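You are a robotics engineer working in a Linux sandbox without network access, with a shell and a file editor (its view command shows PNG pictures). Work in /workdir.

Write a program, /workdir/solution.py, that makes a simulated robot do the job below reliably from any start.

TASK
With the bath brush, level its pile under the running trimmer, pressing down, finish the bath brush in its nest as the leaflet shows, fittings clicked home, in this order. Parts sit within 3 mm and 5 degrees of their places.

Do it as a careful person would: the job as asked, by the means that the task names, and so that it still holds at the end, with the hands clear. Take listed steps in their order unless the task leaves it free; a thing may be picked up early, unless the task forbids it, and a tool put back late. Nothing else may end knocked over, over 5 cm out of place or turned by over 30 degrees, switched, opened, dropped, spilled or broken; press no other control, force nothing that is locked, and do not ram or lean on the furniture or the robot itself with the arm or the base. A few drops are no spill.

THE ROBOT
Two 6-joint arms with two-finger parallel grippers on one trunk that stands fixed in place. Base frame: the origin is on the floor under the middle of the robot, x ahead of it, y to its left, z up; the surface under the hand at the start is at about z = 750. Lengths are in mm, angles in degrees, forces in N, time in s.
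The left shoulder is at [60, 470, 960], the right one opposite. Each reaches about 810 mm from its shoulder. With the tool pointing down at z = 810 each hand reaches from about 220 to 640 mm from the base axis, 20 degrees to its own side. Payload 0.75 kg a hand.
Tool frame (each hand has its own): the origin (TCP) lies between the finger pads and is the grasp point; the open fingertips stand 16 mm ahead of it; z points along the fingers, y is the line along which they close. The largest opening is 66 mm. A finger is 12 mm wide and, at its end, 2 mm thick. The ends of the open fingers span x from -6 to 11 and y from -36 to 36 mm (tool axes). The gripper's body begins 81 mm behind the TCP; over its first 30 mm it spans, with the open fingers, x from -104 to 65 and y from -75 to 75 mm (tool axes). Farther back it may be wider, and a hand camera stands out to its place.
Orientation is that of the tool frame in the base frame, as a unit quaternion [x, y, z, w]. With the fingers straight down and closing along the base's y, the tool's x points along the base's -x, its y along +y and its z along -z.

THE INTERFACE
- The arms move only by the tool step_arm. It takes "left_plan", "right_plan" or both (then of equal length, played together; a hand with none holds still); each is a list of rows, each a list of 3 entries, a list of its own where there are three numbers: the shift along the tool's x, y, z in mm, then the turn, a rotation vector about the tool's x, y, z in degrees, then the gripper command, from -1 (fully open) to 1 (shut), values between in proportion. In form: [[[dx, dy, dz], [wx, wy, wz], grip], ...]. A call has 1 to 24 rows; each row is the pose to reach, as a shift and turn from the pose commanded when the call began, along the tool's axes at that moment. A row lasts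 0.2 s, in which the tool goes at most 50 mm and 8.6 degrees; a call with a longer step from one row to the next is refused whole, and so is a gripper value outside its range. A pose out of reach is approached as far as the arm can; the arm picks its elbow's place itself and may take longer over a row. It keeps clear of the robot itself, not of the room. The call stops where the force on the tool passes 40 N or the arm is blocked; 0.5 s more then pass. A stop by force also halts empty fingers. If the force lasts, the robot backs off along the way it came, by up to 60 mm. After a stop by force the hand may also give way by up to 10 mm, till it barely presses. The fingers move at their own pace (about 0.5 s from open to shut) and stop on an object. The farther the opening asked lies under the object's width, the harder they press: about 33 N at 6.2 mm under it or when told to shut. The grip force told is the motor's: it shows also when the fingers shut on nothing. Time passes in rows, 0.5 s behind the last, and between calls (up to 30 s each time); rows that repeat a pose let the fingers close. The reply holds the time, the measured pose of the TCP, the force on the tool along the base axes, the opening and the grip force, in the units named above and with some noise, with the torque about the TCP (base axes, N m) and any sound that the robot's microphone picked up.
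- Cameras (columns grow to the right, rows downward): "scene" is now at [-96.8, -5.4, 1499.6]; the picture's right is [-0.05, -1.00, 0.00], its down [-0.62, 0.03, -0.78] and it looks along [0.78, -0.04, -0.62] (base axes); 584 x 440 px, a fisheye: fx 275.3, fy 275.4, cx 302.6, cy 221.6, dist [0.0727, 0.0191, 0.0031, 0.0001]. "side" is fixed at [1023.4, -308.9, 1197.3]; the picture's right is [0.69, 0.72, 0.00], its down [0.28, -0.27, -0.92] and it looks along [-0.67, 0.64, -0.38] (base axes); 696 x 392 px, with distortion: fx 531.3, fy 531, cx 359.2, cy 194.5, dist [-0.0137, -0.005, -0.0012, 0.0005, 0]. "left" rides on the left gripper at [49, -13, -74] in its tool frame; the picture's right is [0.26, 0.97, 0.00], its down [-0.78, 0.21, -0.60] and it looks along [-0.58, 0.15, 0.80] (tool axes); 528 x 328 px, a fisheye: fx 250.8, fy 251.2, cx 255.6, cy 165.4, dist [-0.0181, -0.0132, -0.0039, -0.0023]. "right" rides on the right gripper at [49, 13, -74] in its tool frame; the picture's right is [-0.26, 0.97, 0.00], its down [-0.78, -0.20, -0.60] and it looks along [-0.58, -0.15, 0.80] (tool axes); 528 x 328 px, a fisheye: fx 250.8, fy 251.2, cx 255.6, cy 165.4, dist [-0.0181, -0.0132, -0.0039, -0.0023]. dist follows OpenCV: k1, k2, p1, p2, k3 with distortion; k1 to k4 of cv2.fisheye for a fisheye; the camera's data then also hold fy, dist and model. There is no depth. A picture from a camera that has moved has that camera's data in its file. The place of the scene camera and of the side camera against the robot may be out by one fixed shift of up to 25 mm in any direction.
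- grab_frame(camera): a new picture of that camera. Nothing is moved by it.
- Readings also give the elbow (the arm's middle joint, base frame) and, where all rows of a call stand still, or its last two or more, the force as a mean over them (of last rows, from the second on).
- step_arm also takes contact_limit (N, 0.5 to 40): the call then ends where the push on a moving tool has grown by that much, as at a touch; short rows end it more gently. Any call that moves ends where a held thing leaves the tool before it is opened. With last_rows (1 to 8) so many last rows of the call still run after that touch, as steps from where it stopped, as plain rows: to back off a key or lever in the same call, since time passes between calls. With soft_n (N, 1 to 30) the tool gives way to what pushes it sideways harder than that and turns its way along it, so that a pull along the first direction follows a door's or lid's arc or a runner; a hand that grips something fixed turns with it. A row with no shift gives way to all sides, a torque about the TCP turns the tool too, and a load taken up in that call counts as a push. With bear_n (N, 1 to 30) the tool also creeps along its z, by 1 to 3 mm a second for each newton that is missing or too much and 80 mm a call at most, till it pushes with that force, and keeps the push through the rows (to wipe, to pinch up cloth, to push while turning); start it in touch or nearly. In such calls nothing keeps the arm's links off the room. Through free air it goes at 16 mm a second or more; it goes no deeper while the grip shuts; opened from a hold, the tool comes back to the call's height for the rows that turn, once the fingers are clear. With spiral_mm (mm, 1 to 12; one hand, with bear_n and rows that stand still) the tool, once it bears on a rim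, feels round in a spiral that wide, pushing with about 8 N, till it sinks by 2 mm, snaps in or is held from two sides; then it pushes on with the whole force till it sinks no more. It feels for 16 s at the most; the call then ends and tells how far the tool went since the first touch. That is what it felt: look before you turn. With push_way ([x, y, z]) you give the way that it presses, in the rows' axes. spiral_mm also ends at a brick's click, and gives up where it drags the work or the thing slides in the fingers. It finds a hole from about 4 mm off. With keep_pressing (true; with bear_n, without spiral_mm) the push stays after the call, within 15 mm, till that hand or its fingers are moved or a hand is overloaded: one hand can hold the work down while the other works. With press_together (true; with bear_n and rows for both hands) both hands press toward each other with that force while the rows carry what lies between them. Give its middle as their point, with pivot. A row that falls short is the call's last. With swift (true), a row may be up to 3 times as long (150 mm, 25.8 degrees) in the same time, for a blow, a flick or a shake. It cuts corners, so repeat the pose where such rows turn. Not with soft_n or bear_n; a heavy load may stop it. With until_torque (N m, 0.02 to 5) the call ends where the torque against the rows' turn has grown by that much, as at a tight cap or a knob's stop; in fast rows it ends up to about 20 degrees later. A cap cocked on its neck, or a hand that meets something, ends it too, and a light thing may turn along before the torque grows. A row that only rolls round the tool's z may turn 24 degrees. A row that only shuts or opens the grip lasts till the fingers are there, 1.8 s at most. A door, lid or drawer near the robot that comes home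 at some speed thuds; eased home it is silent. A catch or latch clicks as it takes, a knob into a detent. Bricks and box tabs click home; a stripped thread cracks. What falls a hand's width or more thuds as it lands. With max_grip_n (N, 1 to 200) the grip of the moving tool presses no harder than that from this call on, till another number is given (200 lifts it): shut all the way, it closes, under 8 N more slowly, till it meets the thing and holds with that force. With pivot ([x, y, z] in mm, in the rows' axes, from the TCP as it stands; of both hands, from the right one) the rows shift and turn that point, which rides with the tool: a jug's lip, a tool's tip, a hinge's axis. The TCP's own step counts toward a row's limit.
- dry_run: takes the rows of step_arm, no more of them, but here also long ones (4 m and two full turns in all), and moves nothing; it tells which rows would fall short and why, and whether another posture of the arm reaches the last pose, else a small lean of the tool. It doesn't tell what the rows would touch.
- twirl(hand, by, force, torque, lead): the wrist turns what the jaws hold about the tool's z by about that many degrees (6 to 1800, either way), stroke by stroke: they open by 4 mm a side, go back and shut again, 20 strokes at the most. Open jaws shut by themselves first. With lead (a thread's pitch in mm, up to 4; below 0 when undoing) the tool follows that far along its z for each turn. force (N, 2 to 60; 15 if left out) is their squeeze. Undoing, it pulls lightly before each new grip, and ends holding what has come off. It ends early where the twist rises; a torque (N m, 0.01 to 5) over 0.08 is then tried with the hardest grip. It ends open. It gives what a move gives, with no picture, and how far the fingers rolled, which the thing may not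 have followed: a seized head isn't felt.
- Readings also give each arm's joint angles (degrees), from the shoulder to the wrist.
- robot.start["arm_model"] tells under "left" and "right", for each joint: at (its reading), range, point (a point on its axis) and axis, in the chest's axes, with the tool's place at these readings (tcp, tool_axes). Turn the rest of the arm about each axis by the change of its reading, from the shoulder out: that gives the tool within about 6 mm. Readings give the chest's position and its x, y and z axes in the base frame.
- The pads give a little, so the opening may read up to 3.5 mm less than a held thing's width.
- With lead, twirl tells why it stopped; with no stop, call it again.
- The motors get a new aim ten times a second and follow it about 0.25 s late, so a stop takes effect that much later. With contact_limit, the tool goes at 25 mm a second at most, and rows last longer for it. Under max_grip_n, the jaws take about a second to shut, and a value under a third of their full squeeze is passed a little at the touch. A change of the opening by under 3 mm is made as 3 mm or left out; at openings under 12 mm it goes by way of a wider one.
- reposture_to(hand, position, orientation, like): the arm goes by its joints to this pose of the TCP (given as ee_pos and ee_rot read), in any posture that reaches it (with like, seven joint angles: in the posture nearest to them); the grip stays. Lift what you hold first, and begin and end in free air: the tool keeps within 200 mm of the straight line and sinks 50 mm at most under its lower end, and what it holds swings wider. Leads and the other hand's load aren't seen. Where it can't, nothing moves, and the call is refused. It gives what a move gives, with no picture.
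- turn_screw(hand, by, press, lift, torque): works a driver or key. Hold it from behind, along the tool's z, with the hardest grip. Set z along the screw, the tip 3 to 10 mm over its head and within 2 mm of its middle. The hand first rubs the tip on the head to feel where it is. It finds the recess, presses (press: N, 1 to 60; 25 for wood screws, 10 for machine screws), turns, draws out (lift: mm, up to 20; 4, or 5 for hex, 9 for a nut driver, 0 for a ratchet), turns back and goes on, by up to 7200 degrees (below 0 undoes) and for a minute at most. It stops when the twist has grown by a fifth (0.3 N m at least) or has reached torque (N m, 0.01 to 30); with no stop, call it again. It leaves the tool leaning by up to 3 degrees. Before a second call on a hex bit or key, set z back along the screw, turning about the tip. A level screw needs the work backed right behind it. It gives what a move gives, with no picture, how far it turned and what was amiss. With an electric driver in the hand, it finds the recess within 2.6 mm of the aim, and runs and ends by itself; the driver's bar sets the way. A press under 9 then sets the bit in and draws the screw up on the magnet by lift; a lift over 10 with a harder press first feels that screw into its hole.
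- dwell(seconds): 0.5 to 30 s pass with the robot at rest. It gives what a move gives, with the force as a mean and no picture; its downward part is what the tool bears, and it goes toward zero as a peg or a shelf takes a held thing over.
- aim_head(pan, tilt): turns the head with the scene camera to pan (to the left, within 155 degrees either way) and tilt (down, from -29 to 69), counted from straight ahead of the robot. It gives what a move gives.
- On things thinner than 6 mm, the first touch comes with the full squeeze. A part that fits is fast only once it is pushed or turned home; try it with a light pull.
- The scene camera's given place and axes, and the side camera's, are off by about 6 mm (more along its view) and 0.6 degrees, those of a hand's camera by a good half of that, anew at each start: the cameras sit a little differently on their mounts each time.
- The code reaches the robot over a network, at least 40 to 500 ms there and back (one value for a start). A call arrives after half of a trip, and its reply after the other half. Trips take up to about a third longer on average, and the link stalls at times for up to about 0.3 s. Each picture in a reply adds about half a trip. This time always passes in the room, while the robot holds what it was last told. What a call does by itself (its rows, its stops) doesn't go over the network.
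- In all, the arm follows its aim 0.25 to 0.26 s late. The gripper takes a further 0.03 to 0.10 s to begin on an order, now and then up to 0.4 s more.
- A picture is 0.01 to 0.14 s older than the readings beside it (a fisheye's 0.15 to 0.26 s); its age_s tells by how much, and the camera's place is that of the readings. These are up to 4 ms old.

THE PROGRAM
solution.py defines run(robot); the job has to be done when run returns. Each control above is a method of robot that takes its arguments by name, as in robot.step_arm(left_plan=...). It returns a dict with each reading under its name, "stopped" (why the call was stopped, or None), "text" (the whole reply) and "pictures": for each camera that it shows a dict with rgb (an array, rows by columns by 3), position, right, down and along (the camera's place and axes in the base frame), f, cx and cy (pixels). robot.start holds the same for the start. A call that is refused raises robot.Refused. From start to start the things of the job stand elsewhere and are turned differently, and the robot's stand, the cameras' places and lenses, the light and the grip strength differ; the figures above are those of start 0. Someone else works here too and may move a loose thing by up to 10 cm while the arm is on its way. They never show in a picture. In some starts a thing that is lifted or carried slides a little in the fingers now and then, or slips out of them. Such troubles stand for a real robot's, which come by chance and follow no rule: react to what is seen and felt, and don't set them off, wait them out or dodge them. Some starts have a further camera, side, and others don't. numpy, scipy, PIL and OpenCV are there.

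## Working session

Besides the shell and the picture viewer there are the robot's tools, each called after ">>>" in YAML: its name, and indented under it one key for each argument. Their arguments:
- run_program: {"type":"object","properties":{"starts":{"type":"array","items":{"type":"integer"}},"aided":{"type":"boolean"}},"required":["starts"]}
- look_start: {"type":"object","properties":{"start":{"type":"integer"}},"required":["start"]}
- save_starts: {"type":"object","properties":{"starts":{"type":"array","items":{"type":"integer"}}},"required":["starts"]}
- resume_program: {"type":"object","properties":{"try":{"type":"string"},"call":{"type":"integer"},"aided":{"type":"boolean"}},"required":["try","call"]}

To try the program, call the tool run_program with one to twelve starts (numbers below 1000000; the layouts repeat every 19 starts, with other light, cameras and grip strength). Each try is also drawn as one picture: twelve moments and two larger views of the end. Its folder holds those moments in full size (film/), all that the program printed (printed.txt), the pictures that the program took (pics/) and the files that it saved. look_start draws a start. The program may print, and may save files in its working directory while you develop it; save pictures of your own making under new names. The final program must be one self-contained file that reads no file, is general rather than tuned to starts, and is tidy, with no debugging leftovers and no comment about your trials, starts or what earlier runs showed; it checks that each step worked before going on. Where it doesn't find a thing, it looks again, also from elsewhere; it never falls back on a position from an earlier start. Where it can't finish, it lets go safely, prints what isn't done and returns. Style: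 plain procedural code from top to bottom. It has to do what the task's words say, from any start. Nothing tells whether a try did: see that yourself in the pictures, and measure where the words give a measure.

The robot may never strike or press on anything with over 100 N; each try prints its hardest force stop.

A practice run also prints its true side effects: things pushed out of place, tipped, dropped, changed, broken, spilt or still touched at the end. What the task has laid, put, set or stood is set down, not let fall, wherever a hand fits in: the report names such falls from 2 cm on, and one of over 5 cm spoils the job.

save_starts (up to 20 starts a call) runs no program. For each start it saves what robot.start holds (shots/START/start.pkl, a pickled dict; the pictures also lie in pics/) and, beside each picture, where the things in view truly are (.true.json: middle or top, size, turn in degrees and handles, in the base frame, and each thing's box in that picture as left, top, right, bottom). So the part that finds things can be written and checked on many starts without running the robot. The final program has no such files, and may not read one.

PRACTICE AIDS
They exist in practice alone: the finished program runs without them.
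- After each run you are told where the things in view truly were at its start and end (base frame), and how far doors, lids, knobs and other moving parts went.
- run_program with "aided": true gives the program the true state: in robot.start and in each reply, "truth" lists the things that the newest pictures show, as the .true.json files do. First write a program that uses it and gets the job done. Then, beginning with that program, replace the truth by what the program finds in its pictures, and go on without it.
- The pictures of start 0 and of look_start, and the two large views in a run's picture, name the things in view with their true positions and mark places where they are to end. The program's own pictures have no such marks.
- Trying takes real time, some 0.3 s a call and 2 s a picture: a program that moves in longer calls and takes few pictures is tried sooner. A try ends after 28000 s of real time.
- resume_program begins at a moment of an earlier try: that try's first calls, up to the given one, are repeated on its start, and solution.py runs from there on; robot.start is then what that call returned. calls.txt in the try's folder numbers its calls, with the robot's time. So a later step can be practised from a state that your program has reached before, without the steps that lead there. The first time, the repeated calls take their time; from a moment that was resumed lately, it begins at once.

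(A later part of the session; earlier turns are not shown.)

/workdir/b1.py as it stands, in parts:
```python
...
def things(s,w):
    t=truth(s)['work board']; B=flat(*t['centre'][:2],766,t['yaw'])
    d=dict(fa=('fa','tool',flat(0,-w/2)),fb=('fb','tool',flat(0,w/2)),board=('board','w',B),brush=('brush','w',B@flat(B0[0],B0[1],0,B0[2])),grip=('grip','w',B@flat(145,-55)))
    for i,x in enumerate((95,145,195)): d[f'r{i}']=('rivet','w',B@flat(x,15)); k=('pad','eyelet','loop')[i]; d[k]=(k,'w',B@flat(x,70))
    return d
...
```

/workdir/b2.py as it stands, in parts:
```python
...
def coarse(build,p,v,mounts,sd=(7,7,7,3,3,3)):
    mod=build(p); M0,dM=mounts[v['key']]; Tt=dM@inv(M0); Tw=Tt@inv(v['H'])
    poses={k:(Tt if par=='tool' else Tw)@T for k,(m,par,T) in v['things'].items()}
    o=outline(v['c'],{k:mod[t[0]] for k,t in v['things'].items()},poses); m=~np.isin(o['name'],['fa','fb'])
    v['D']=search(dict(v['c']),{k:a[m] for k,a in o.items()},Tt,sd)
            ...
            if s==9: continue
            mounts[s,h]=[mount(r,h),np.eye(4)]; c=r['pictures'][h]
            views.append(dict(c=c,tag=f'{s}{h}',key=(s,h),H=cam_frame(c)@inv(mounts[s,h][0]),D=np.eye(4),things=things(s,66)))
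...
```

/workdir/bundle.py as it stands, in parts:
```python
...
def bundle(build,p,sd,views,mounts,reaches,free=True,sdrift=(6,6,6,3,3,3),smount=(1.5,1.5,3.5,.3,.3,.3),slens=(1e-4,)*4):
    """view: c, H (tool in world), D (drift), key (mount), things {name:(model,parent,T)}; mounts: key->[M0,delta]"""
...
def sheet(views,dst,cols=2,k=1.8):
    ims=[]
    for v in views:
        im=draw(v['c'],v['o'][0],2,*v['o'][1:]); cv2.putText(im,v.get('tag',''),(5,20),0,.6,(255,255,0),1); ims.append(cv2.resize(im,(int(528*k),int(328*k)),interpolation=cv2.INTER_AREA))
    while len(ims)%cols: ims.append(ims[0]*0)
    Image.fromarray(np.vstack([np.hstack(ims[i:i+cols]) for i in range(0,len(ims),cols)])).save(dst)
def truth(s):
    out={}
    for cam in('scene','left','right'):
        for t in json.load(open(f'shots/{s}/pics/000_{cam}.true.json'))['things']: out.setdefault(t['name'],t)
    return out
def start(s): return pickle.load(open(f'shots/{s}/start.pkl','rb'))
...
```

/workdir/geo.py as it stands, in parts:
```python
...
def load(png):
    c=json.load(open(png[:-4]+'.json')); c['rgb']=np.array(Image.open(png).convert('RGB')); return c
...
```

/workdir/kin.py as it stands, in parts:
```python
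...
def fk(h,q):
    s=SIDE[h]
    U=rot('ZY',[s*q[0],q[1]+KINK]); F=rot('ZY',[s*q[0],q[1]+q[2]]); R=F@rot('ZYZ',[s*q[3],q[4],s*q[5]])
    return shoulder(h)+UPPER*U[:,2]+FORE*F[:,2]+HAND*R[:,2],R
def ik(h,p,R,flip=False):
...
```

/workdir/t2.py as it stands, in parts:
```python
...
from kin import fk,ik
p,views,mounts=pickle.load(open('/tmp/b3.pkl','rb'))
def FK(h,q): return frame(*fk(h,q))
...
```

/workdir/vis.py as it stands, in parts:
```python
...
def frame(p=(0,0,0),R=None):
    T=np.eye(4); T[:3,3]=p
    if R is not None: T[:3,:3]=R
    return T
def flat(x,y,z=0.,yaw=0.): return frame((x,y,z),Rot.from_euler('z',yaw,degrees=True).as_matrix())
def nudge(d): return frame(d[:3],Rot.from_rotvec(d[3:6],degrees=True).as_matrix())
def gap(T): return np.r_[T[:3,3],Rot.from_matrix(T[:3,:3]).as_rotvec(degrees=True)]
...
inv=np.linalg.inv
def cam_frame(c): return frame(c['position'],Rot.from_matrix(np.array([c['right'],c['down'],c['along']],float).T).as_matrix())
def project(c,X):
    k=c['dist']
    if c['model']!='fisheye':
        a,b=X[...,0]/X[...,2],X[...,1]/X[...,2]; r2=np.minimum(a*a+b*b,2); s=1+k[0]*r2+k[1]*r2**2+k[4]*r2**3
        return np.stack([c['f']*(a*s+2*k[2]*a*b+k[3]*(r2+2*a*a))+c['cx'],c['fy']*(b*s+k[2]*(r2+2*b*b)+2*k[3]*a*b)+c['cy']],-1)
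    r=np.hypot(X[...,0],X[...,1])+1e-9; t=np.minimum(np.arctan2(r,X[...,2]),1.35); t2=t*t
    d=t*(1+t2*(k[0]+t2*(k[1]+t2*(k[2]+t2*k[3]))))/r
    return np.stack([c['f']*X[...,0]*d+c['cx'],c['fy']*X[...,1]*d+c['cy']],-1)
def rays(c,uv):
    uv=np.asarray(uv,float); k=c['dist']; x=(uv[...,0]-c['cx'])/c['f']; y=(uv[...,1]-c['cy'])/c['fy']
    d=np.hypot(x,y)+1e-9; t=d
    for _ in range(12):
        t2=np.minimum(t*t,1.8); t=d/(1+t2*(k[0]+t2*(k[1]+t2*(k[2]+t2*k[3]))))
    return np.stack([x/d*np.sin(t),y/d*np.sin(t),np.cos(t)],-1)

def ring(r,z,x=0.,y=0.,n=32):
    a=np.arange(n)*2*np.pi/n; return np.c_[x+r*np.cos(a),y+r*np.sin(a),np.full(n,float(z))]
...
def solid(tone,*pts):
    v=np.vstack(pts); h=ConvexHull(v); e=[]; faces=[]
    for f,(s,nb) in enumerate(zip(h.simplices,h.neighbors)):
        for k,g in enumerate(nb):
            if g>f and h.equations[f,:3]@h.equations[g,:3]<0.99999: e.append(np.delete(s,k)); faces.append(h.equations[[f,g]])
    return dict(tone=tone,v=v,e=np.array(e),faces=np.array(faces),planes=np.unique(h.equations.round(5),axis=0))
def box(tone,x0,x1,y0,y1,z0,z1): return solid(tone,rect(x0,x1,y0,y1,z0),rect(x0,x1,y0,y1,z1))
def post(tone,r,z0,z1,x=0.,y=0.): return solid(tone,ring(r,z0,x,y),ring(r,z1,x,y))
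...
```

View /workdir/v/a.png

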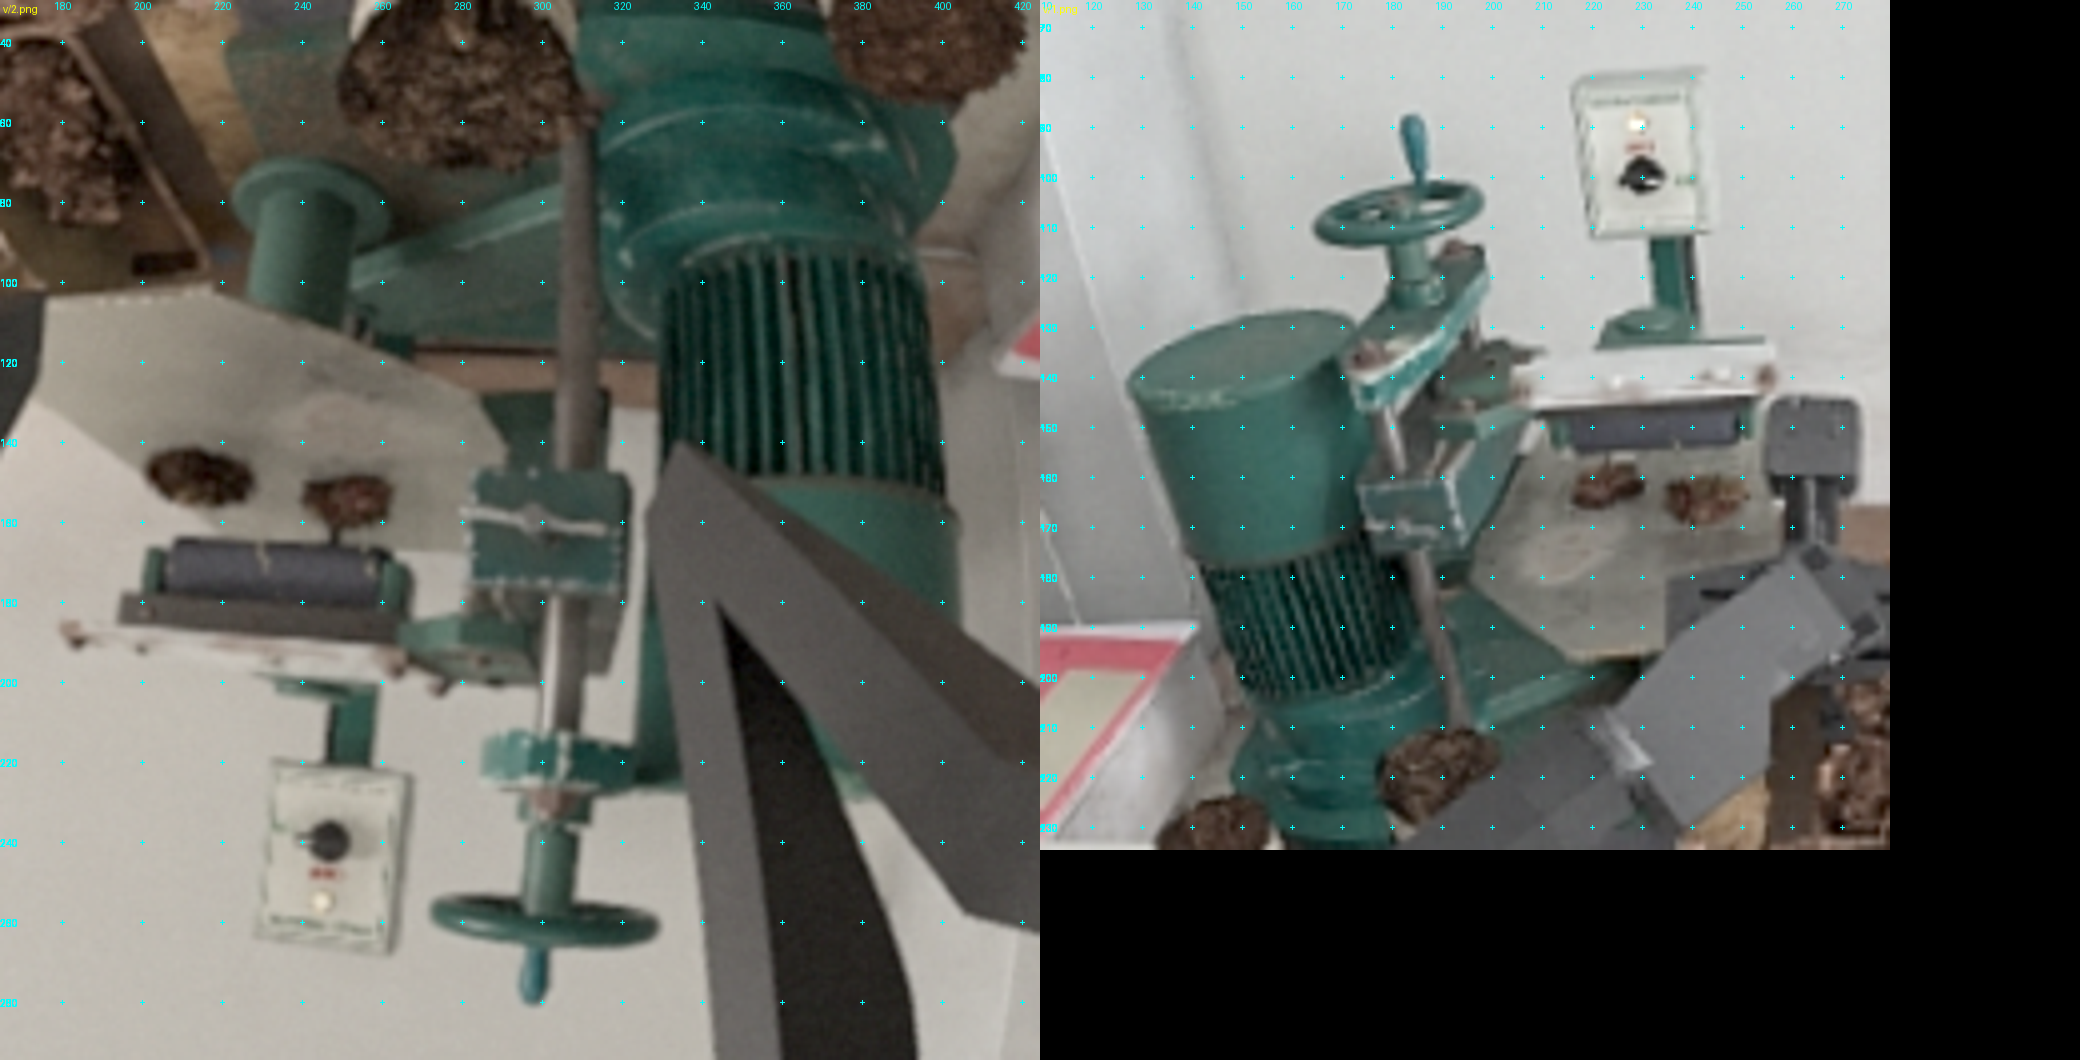

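View /workdir/v/b.png

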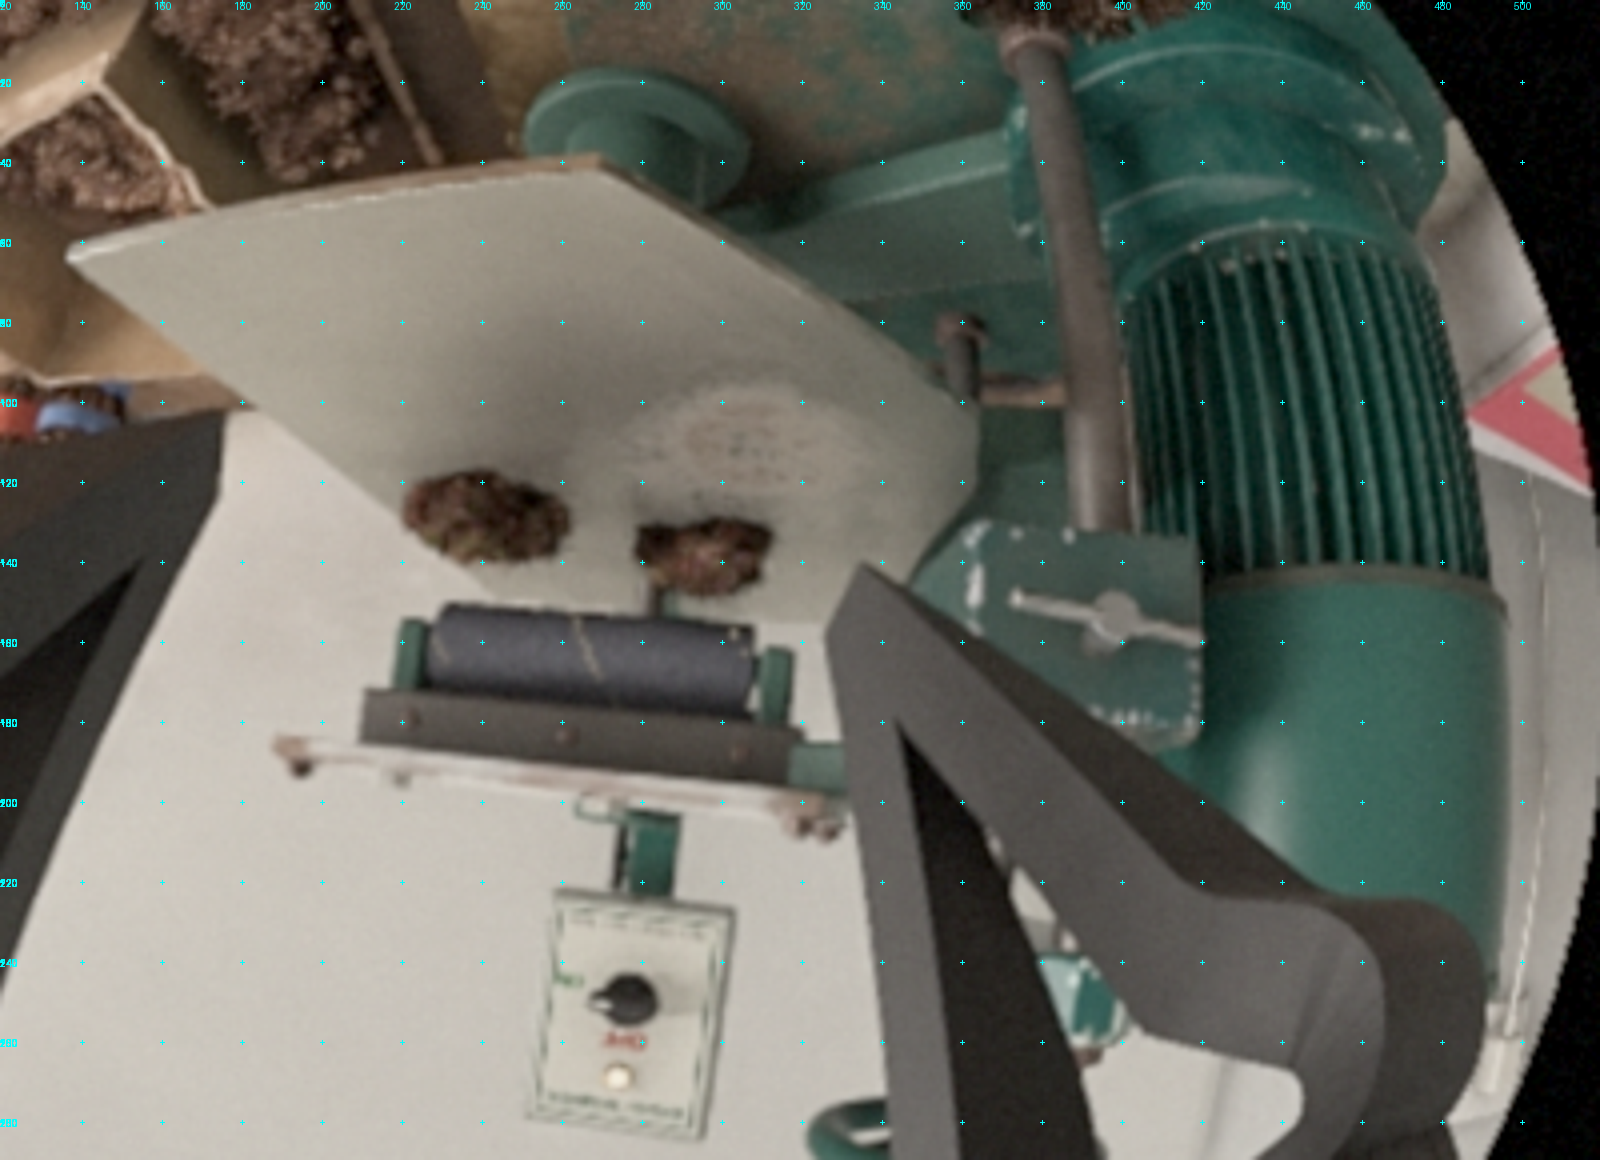

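View /workdir/v/c.png

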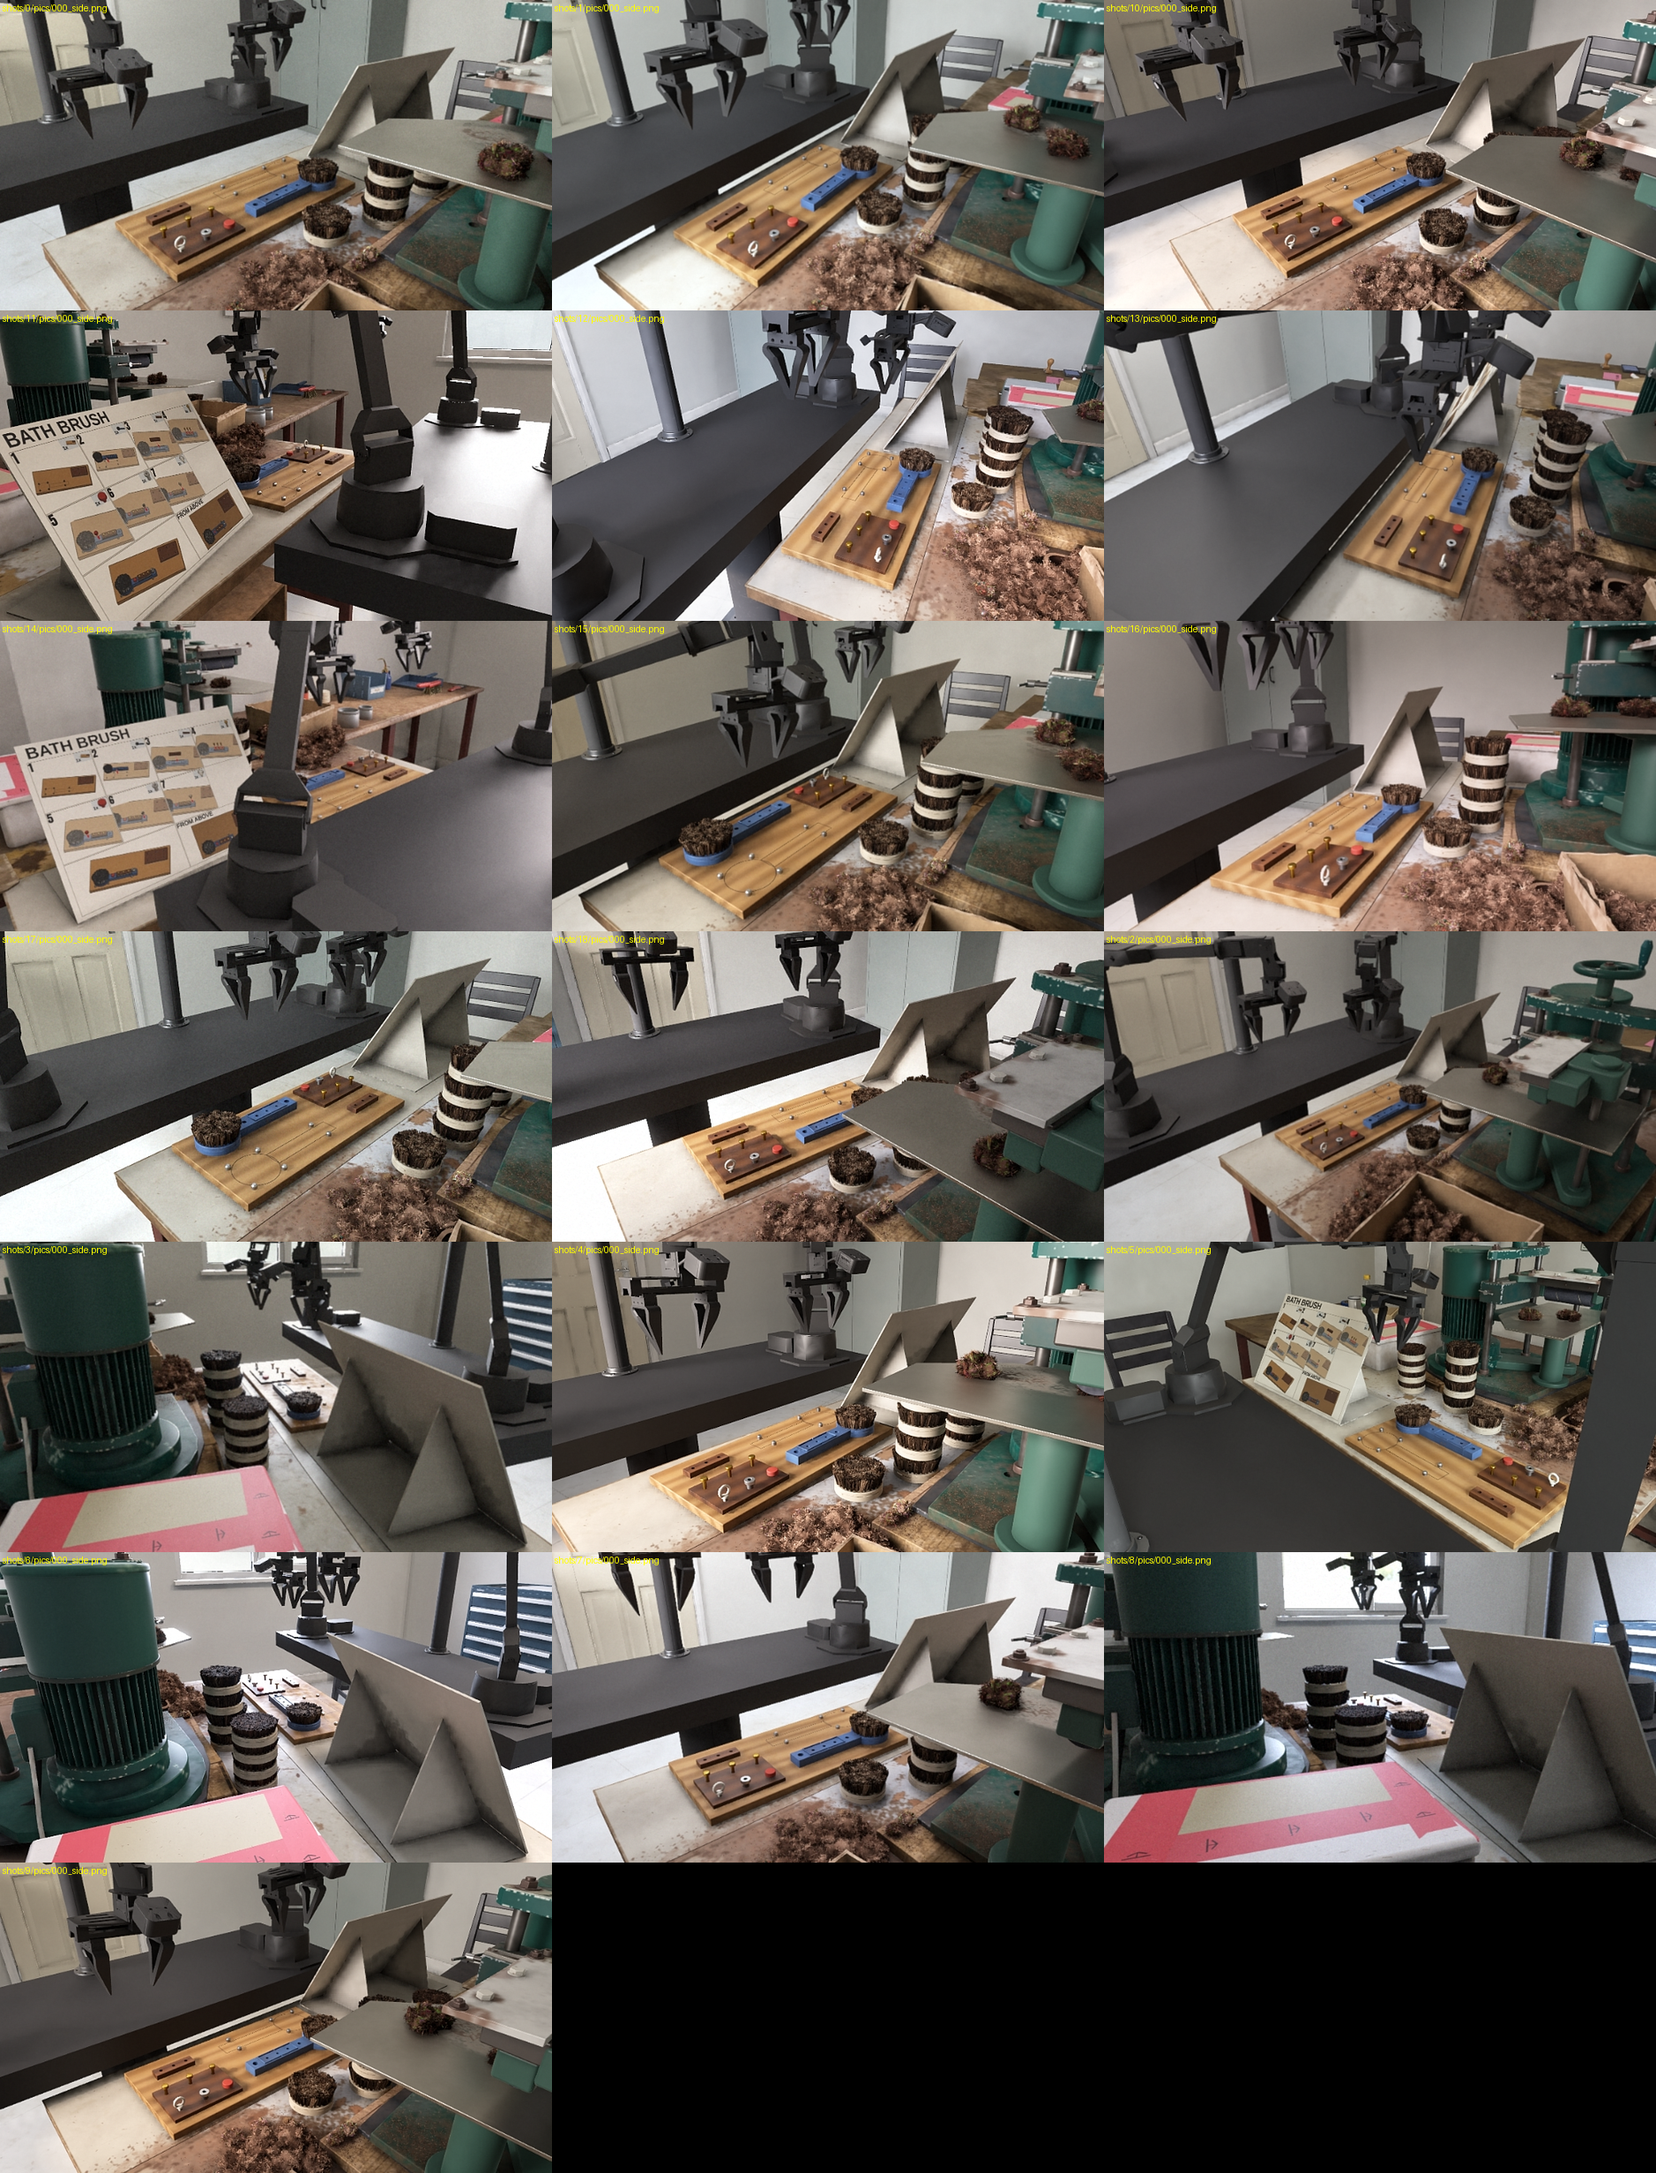

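```bash
cd /workdir; cat > t3.py <<'E'
from b2 import *
from kin import fk,ik
from scipy.optimize import least_squares
p,views,mounts=pickle.load(open('/tmp/b3.pkl','rb'))
sv=[]; sm={}
for s in range(19):
  for cam in('scene','side'):
    c=start(s)['pictures'][cam]; th=things(s,66); del th['fa'],th['fb']; sm[s,cam]=[np.eye(4),np.eye(4)]
    v=dict(c=c,tag=f'{s}{cam}',key=(s,cam),H=cam_frame(c),D=np.eye(4),things=th); coarse(build,p,v,sm,(15,15,15,.5,.5,.5)); sv.append(v)
bundle(build,p,{'*':0},sv,sm,[6,4,3,2,2],False,sdrift=(15,15,15,.5,.5,.5),smount=(1e-3,)*6)
for v in sv:
    if 'scene' in v['tag']: print(v['tag'],round(v['score'],2),(v['H']@inv(v['D']))[:3,3]-v['H'][:3,3],gap(inv(v['D']))[3:])
print([(v['tag'],float(round(v['score'],2))) for v in sv if 'side' in v['tag']])
pickle.dump((sv,sm),open('/tmp/sv.pkl','wb'))
P='runs/003_start0/pics/'; C=[geo.load(P+n+'.png') for n in('021_left','023_left','030_scene')]
obs=dict(A=[None,(136.5,64.5),(257.5,192)],B=[(217.5,103),(269,41.5),(216.5,195.5)],C=[(283,128),(364.5,102),(195.5,180)],E=[(220.5,162),(245,150),None],
 b00=[(283.5,147),(364,130),(195,173.5)],b10=[(321.5,148),(418,134),(176.5,175)],b01=[(282,176),None,(192.5,160.5)],b11=[(321,178),(419,184),(173.5,161.5)],
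 d0=[(207.5,164),(230,150),(249.5,153.5)],d1=[(262,167),(307.5,156),(215.5,154.5)],h0=[(194.5,177.5),(210.5,171.5),None],h1=[(264.5,181.5),(317,181.5),None],
 t0=[(179,186.5),(187.5,185),(257,143)],t1=[(264,194),(324,201),(204.5,145.5)],knob=[(247,239.5),(276.5,249.5),(230,99.3)],lamp=[(245,254.5),(274,268.5),(229.2,89.2)],
 wh=[(298,280),None,(184,87.5)],wc=[(301,260),None,(181.3,107.3)],fl=[(242.5,81),(279,36),(239,204)],motor=[(365.5,153),(455,148),(159,171.5)],mtop=[(358,226),None,(150.5,137)],col=[(308.5,146),(394.5,131),(184.5,173)],screw=[(297.5,160),(398.5,153),(183,170.5)],stack=[(280,50),None,(189,220)])
names=list(obs); M0,dM=mounts[0,'left'][:2]; Ts=sv[0]['H']@inv(sv[0]['D']); v0=[v for v in views if v['tag']=='0left'][0]
def Q(H): return ik('left',H[:3,3],H[:3,:3])
Qs=[Q(cam_frame(c)@inv(M0)) for c in C[:2]]
def cams(x): return [frame(*fk('left',q+x[:6]))@nudge(x[12+6*i:])@M0@inv(dM) for i,q in enumerate(Qs)]+[Ts@nudge(x[6:12])]
def res(x):
    T=cams(x); X=x[24:].reshape(-1,3); r=[x[:6]/3,x[6:12]/([3]*3+[.25]*3),x[12:24]/(([2]*3+[.4]*3)*2),gap(inv(frame(*fk('left',Q(v0['H'])+x[:6])))@v0['H']@inv(v0['D']))/([2]*3+[.4]*3),(X[:4,2]-990)*3,X[names.index('screw'),1:]-(361,1052),(X[-1]-(646,331,931))/2]
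    for k,n in enumerate(names): r+=[project(c,put(inv(t),X[k]))-uv for c,t,uv in zip(C,T,obs[n]) if uv]
    return np.concatenate(r)
s=least_squares(res,np.r_[np.zeros(24),np.tile([850,250,1020.],len(names))],loss='soft_l1'); print(s.x[:12],np.abs(s.fun).max(),s.fun.std())
for n,X in zip(names,s.x[24:].reshape(-1,3)): print(n,X.round(1),put(inv(flat(935,207,990,1.7)),X).round(1))
pickle.dump(s.x[:6],open('/tmp/dq0.pkl','wb'))
E
python t3.py
```

```text
6 0.598; 4 0.691; 3 0.712; 2 0.713; 2 0.711; 

0scene 0.85 [  5.79 -10.36 -14.2 ] [ 0.07  0.38 -0.4 ]
1scene 0.69 [-14.67  -2.32  -4.8 ] [ 0.15  0.02 -0.36]
2scene 0.75 [  7.34  -3.94 -30.64] [ 0.31  0.21 -0.64]
3scene 0.74 [ -2.28  -9.31 -16.02] [ 0.11  0.3  -0.47]
4scene 0.78 [ -6.49   2.36 -17.02] [ 0.52  0.2  -0.09]
5scene 0.76 [-12.67   7.06   0.48] [ 0.47 -0.4   0.14]
6scene 0.78 [-18.38  -7.26  -9.44] [ 0.19 -0.03 -0.36]
7scene 0.79 [ -9.57   9.88 -18.48] [ 0.08 -0.24 -0.06]
8scene 0.8 [ 8.28 -2.47 -9.43] [ 0.44 -0.1  -0.2 ]
9scene 0.69 [-27.18  -0.93  -4.8 ] [-0.14 -0.32  0.43]
10scene 0.81 [-13.17  -7.1   -9.36] [ 0.01  0.08 -0.53]
11scene 0.66 [-12.45 -10.26  -5.32] [ 0.2   0.49 -0.28]
12scene 0.81 [ 16.34  -4.78 -12.43] [0.18 0.06 0.22]
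13scene 0.67 [-11.61  -0.16   2.96] [ 0.03  0.09 -0.08]
14scene 0.82 [-13.68  -1.96  -6.64] [ 0.46 -0.28 -0.55]
15scene 0.69 [-14.03  11.53  -5.71] [-0.35  0.02  0.44]
16scene 0.82 [-10.95  11.55  -7.24] [-0.13 -0.44 -0.67]
17scene 0.78 [ -3.98 -17.65  -4.81] [ 0.14  0.06 -0.04]
18scene 0.75 [13.16  2.33 -9.03] [-0.15 -0.13 -0.06]
[('0side', 0.76), ('1side', 0.78), ('2side', 0.66), ('3side', 0.22), ('4side', 0.78), ('5side', 0.85), ('6side', 0.33), ('7side', 0.75), ('8side', 0.24), ('9side', 0.69), ('10side', 0.77), ('11side', 0.51), ('12side', 0.86), ('13side', 0.82), ('14side', 0.46), ('15side', 0.81), ('16side', 0.75), ('17side', 0.88), ('18side', 0.7)]
[ 1.28  0.18  0.53 -3.2  -1.27 -0.4   0.4  -1.08  0.27  0.    0.23  0.07] 2.593933073437711 0.5581387590871051
A [712.4  87.7 990. ] [-226.  -112.6    0. ]
B [692.8 233.  990. ] [-241.4   33.2   -0. ]
C [791.2 330.  990. ] [-140.1  127.2   -0. ]
E [1081.3  122.8  990. ] [143.8 -88.5   0. ]
b00 [ 805.5  332.2 1019.2] [-125.8  129.    29.2]
b10 [ 802.9  403.1 1016.7] [-126.3  200.    26.7]
b01 [ 811.6  333.1 1073.2] [-119.6  129.7   83.2]
b11 [ 802.6  404.  1075.3] [-126.5  200.8   85.3]
d0 [ 934.1  136.8 1029.6] [ -3.  -70.2  39.6]
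d1 [ 949.   270.3 1024.9] [15.9 62.9 34.9]
h0 [ 911.7  116.5 1071.9] [-26.  -89.8  81.9]
h1 [ 911.1  286.9 1069.7] [-21.5  80.6  79.7]
t0 [ 875.1   97.  1100.8] [ -63.1 -108.2  110.8]
t1 [ 868.6  296.2 1101. ] [-63.7  91.1 111. ]
knob [1105.7  223.7 1212.4] [171.1  11.6 222.4]
lamp [1102.7  223.7 1257.8] [168.1  11.8 267.8]
wh [1006.8  385.4 1298.3] [ 77.1 176.2 308.3]
wc [ 938.5  384.8 1236.9] [  8.8 177.6 246.9]
fl [909.9 202.8 804.2] [ -25.2   -3.4 -185.8]
motor [ 859.6  503.  1006.5] [-66.6 298.1  16.5]
mtop [ 852.9  490.  1155.4] [-73.7 285.3 165.4]
col [ 826.5  379.5 1008. ] [-103.3  175.6   18. ]
screw [ 767.8  361.  1052.2] [-162.6  158.9   62.2]
stack [644.6 331.3 926.9] [-286.6  132.9  -63.1]
```

```bash
cd /workdir; cat > b4.py <<'E'
import b1
from b2 import *
import vis as V
from kin import fk,ik
T0=dict(ax=-226.,ay=-112.,Bx_=-241.,By_=33.,cx=-140.,cy=127.,dx=150.,dy=127.,ex=148.,ey=-90.,th=6.,d0=-65.,d1=65.,dr=20.,dX=0.,dZ=54.,ox=-25.,o0=-87.,o1=83.,oz=80.,px0=-63.,px1=25.,py0=-108.,py1=91.,pz0=105.,pz1=112.,
 kx=-126.,ky0=129.,ky1=200.,kz0=28.,kz1=85.,cX=-95.,cY=172.,cr=12.,mx=0.,my=315.,mr=85.,mz0=16.,mz1=165.,sx=-25.,sy=-3.,sr=35.,wx=9.,wy=177.,wz=247.,wr=68.,kX=172.,kY=12.,kZ=222.,kr=17.,ux=-120.,uy0=140.,uy1=200.,uz0=155.,uz1=180.,mr2=82.,tX=-285.,tY=132.5,tr=42.)
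def cyl(ax,r,a0,a1,u,v): return [np.insert(ring(r,0,u,v)[:,:2],ax,a,axis=1) for a in(a0,a1)]
def build(p):
    m=b1.build(p); globals().update(p)
    top=np.array([[ax,ay,0],[Bx_,By_,0],[cx,cy,0],[dx,dy,0],[ex,ey,0]])
    m['trimmer']=[V.solid('any',top,top-[0,0,th]),V.solid('dark',*cyl(1,dr,d0,d1,dX,dZ)),V.box('dark',ox,25,o0,o1,oz,pz0),V.box('light',px0,px1,py0,py1,pz0,pz1),
      V.box('any',kx,130,ky0,ky1,kz0,kz1),V.post('red',cr,-185,uz0,cX,cY),V.post('green',mr,mz0,mz1,mx,my),V.post('dark',mr2,-120,mz0,mx,my),V.post('green',sr,-186,-6,sx,sy),
      V.solid('green',ring(wr-4,wz-6,wx,wy),ring(wr,wz,wx,wy),ring(wr-4,wz+6,wx,wy)),V.solid('dark',*cyl(0,kr,kX-4,kX+4,kY,kZ)),V.box('green',ux,130,uy0,uy1,uz0,uz1)]
    m['trimmer']+=[V.post(None,44,-240,-56,tX,tY)]
    return m
STACK={0:(646,331),1:(546,231),2:(596,181),14:(596,181),5:(646,131),6:(646,231),7:(646,181),10:(646,181),11:(646,281),18:(646,281),17:(596,131)}
STACK.update({k:(596,231) for k in(3,4,8,12,16)}); STACK.update({k:(546,281) for k in(9,13,15)})
def machine(s): return flat(935+STACK[s][0]-646,207+STACK[s][1]-331,990,1.7)
if __name__=='__main__':
    p,views,mounts=pickle.load(open('/tmp/b3.pkl','rb')); sd={k:0 for k in p}; sd['*']=4; p.update(T0); sd.update(dX=0,dZ=0,tX=0,tY=0,tr=0)
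    sv,sm=pickle.load(open('/tmp/sv.pkl','rb')); dq=pickle.load(open('/tmp/dq0.pkl','rb'))
    sv=[v for v in sv if v['score']>.45]
    for v in sv: v['H']=v['H']@inv(v['D']); v['D']=np.eye(4)
    hv=[v for v in views if 'png' not in v['tag'] and 'left' in v['tag']]; mounts.update(sm)
    for v in hv: v['H']=v['H']@inv(v['D']); v['D']=np.eye(4)
    for s,h,d,fs in((0,'left',dq,['003_start0/pics/%s_left'%n for n in('021','023','025','027')]),(9,'right',np.array([0,2,-2.37,-2.7,4.16,-2.55]),['009_start9/pics/%s_right'%n for n in('034','087')])):
      for f in fs:
        c=geo.load('runs/'+f+'.png'); H=cam_frame(c)@inv(mounts[s,h][0]); th={k:t for k,t in things(s,66).items() if k in('fa','fb')}
        hv.append(dict(c=c,tag=f[-9:],key=(s,h),H=frame(*fk(h,ik(h,H[:3,3],H[:3,:3])+d)),D=np.eye(4),things=th))
    for v in sv+hv: v['things']['trimmer']=('trimmer','w',machine(v['key'][0]))
    for v in hv[-6:]: coarse(build,p,v,mounts,(5,5,5,1,1,1))
    for k,m in mounts.items(): mounts[k]=[m[0]@inv(m[1]),np.eye(4)]
    bundle(build,p,sd,sv+hv,mounts,[8,6,6,4,4,3,3,2,2],sdrift=(4,4,4,.6,.6,.6),smount=(1e-3,)*6)
    print([gap(v['D']) for v in hv[-6:]])
    pickle.dump(p,open('/tmp/p4.pkl','wb')); sheet(hv[-6:-1]+[v for v in sv if v['tag']=='5side'],'v/a.png')
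    for s in range(19):
        t=truth(s); b=t['work board']; l=t.get('bath brush leaflet'); v=[v for v in sv if v['key']==(s,'scene')][0]
        print(s,b['centre'],b['yaw'],l and (np.array(l['centre'])-b['centre'],np.array(l['centre'][:2])-STACK[s],l['yaw'],l['size']))
    v=sv[0]; T=v['H']@inv(v['D']); d=rays(v['c'],np.array([[300,367.],[72,355]]))@T[:3,:3].T
    for z in(813,833): print(T[:3,3]+d*(z-T[2,3])/d[:,2:])
E
time python b4.py
```

```text
Traceback (most recent call last):
  File "/workdir/b4.py", line 31, in <module>
    for v in hv[-6:]: coarse(build,p,v,mounts,(5,5,5,1,1,1))
                      ~~~~~~^^^^^^^^^^^^^^^^^^^^^^^^^^^^^^^^
  File "/workdir/b2.py", line 4, in coarse
    mod=build(p); M0,dM=mounts[v['key']]; Tt=dM@inv(M0); Tw=Tt@inv(v['H'])
                  ^^^^^
ValueError: too many values to unpack (expected 2)

real	0m0.573s
user	0m0.669s
sys	0m0.107s
```

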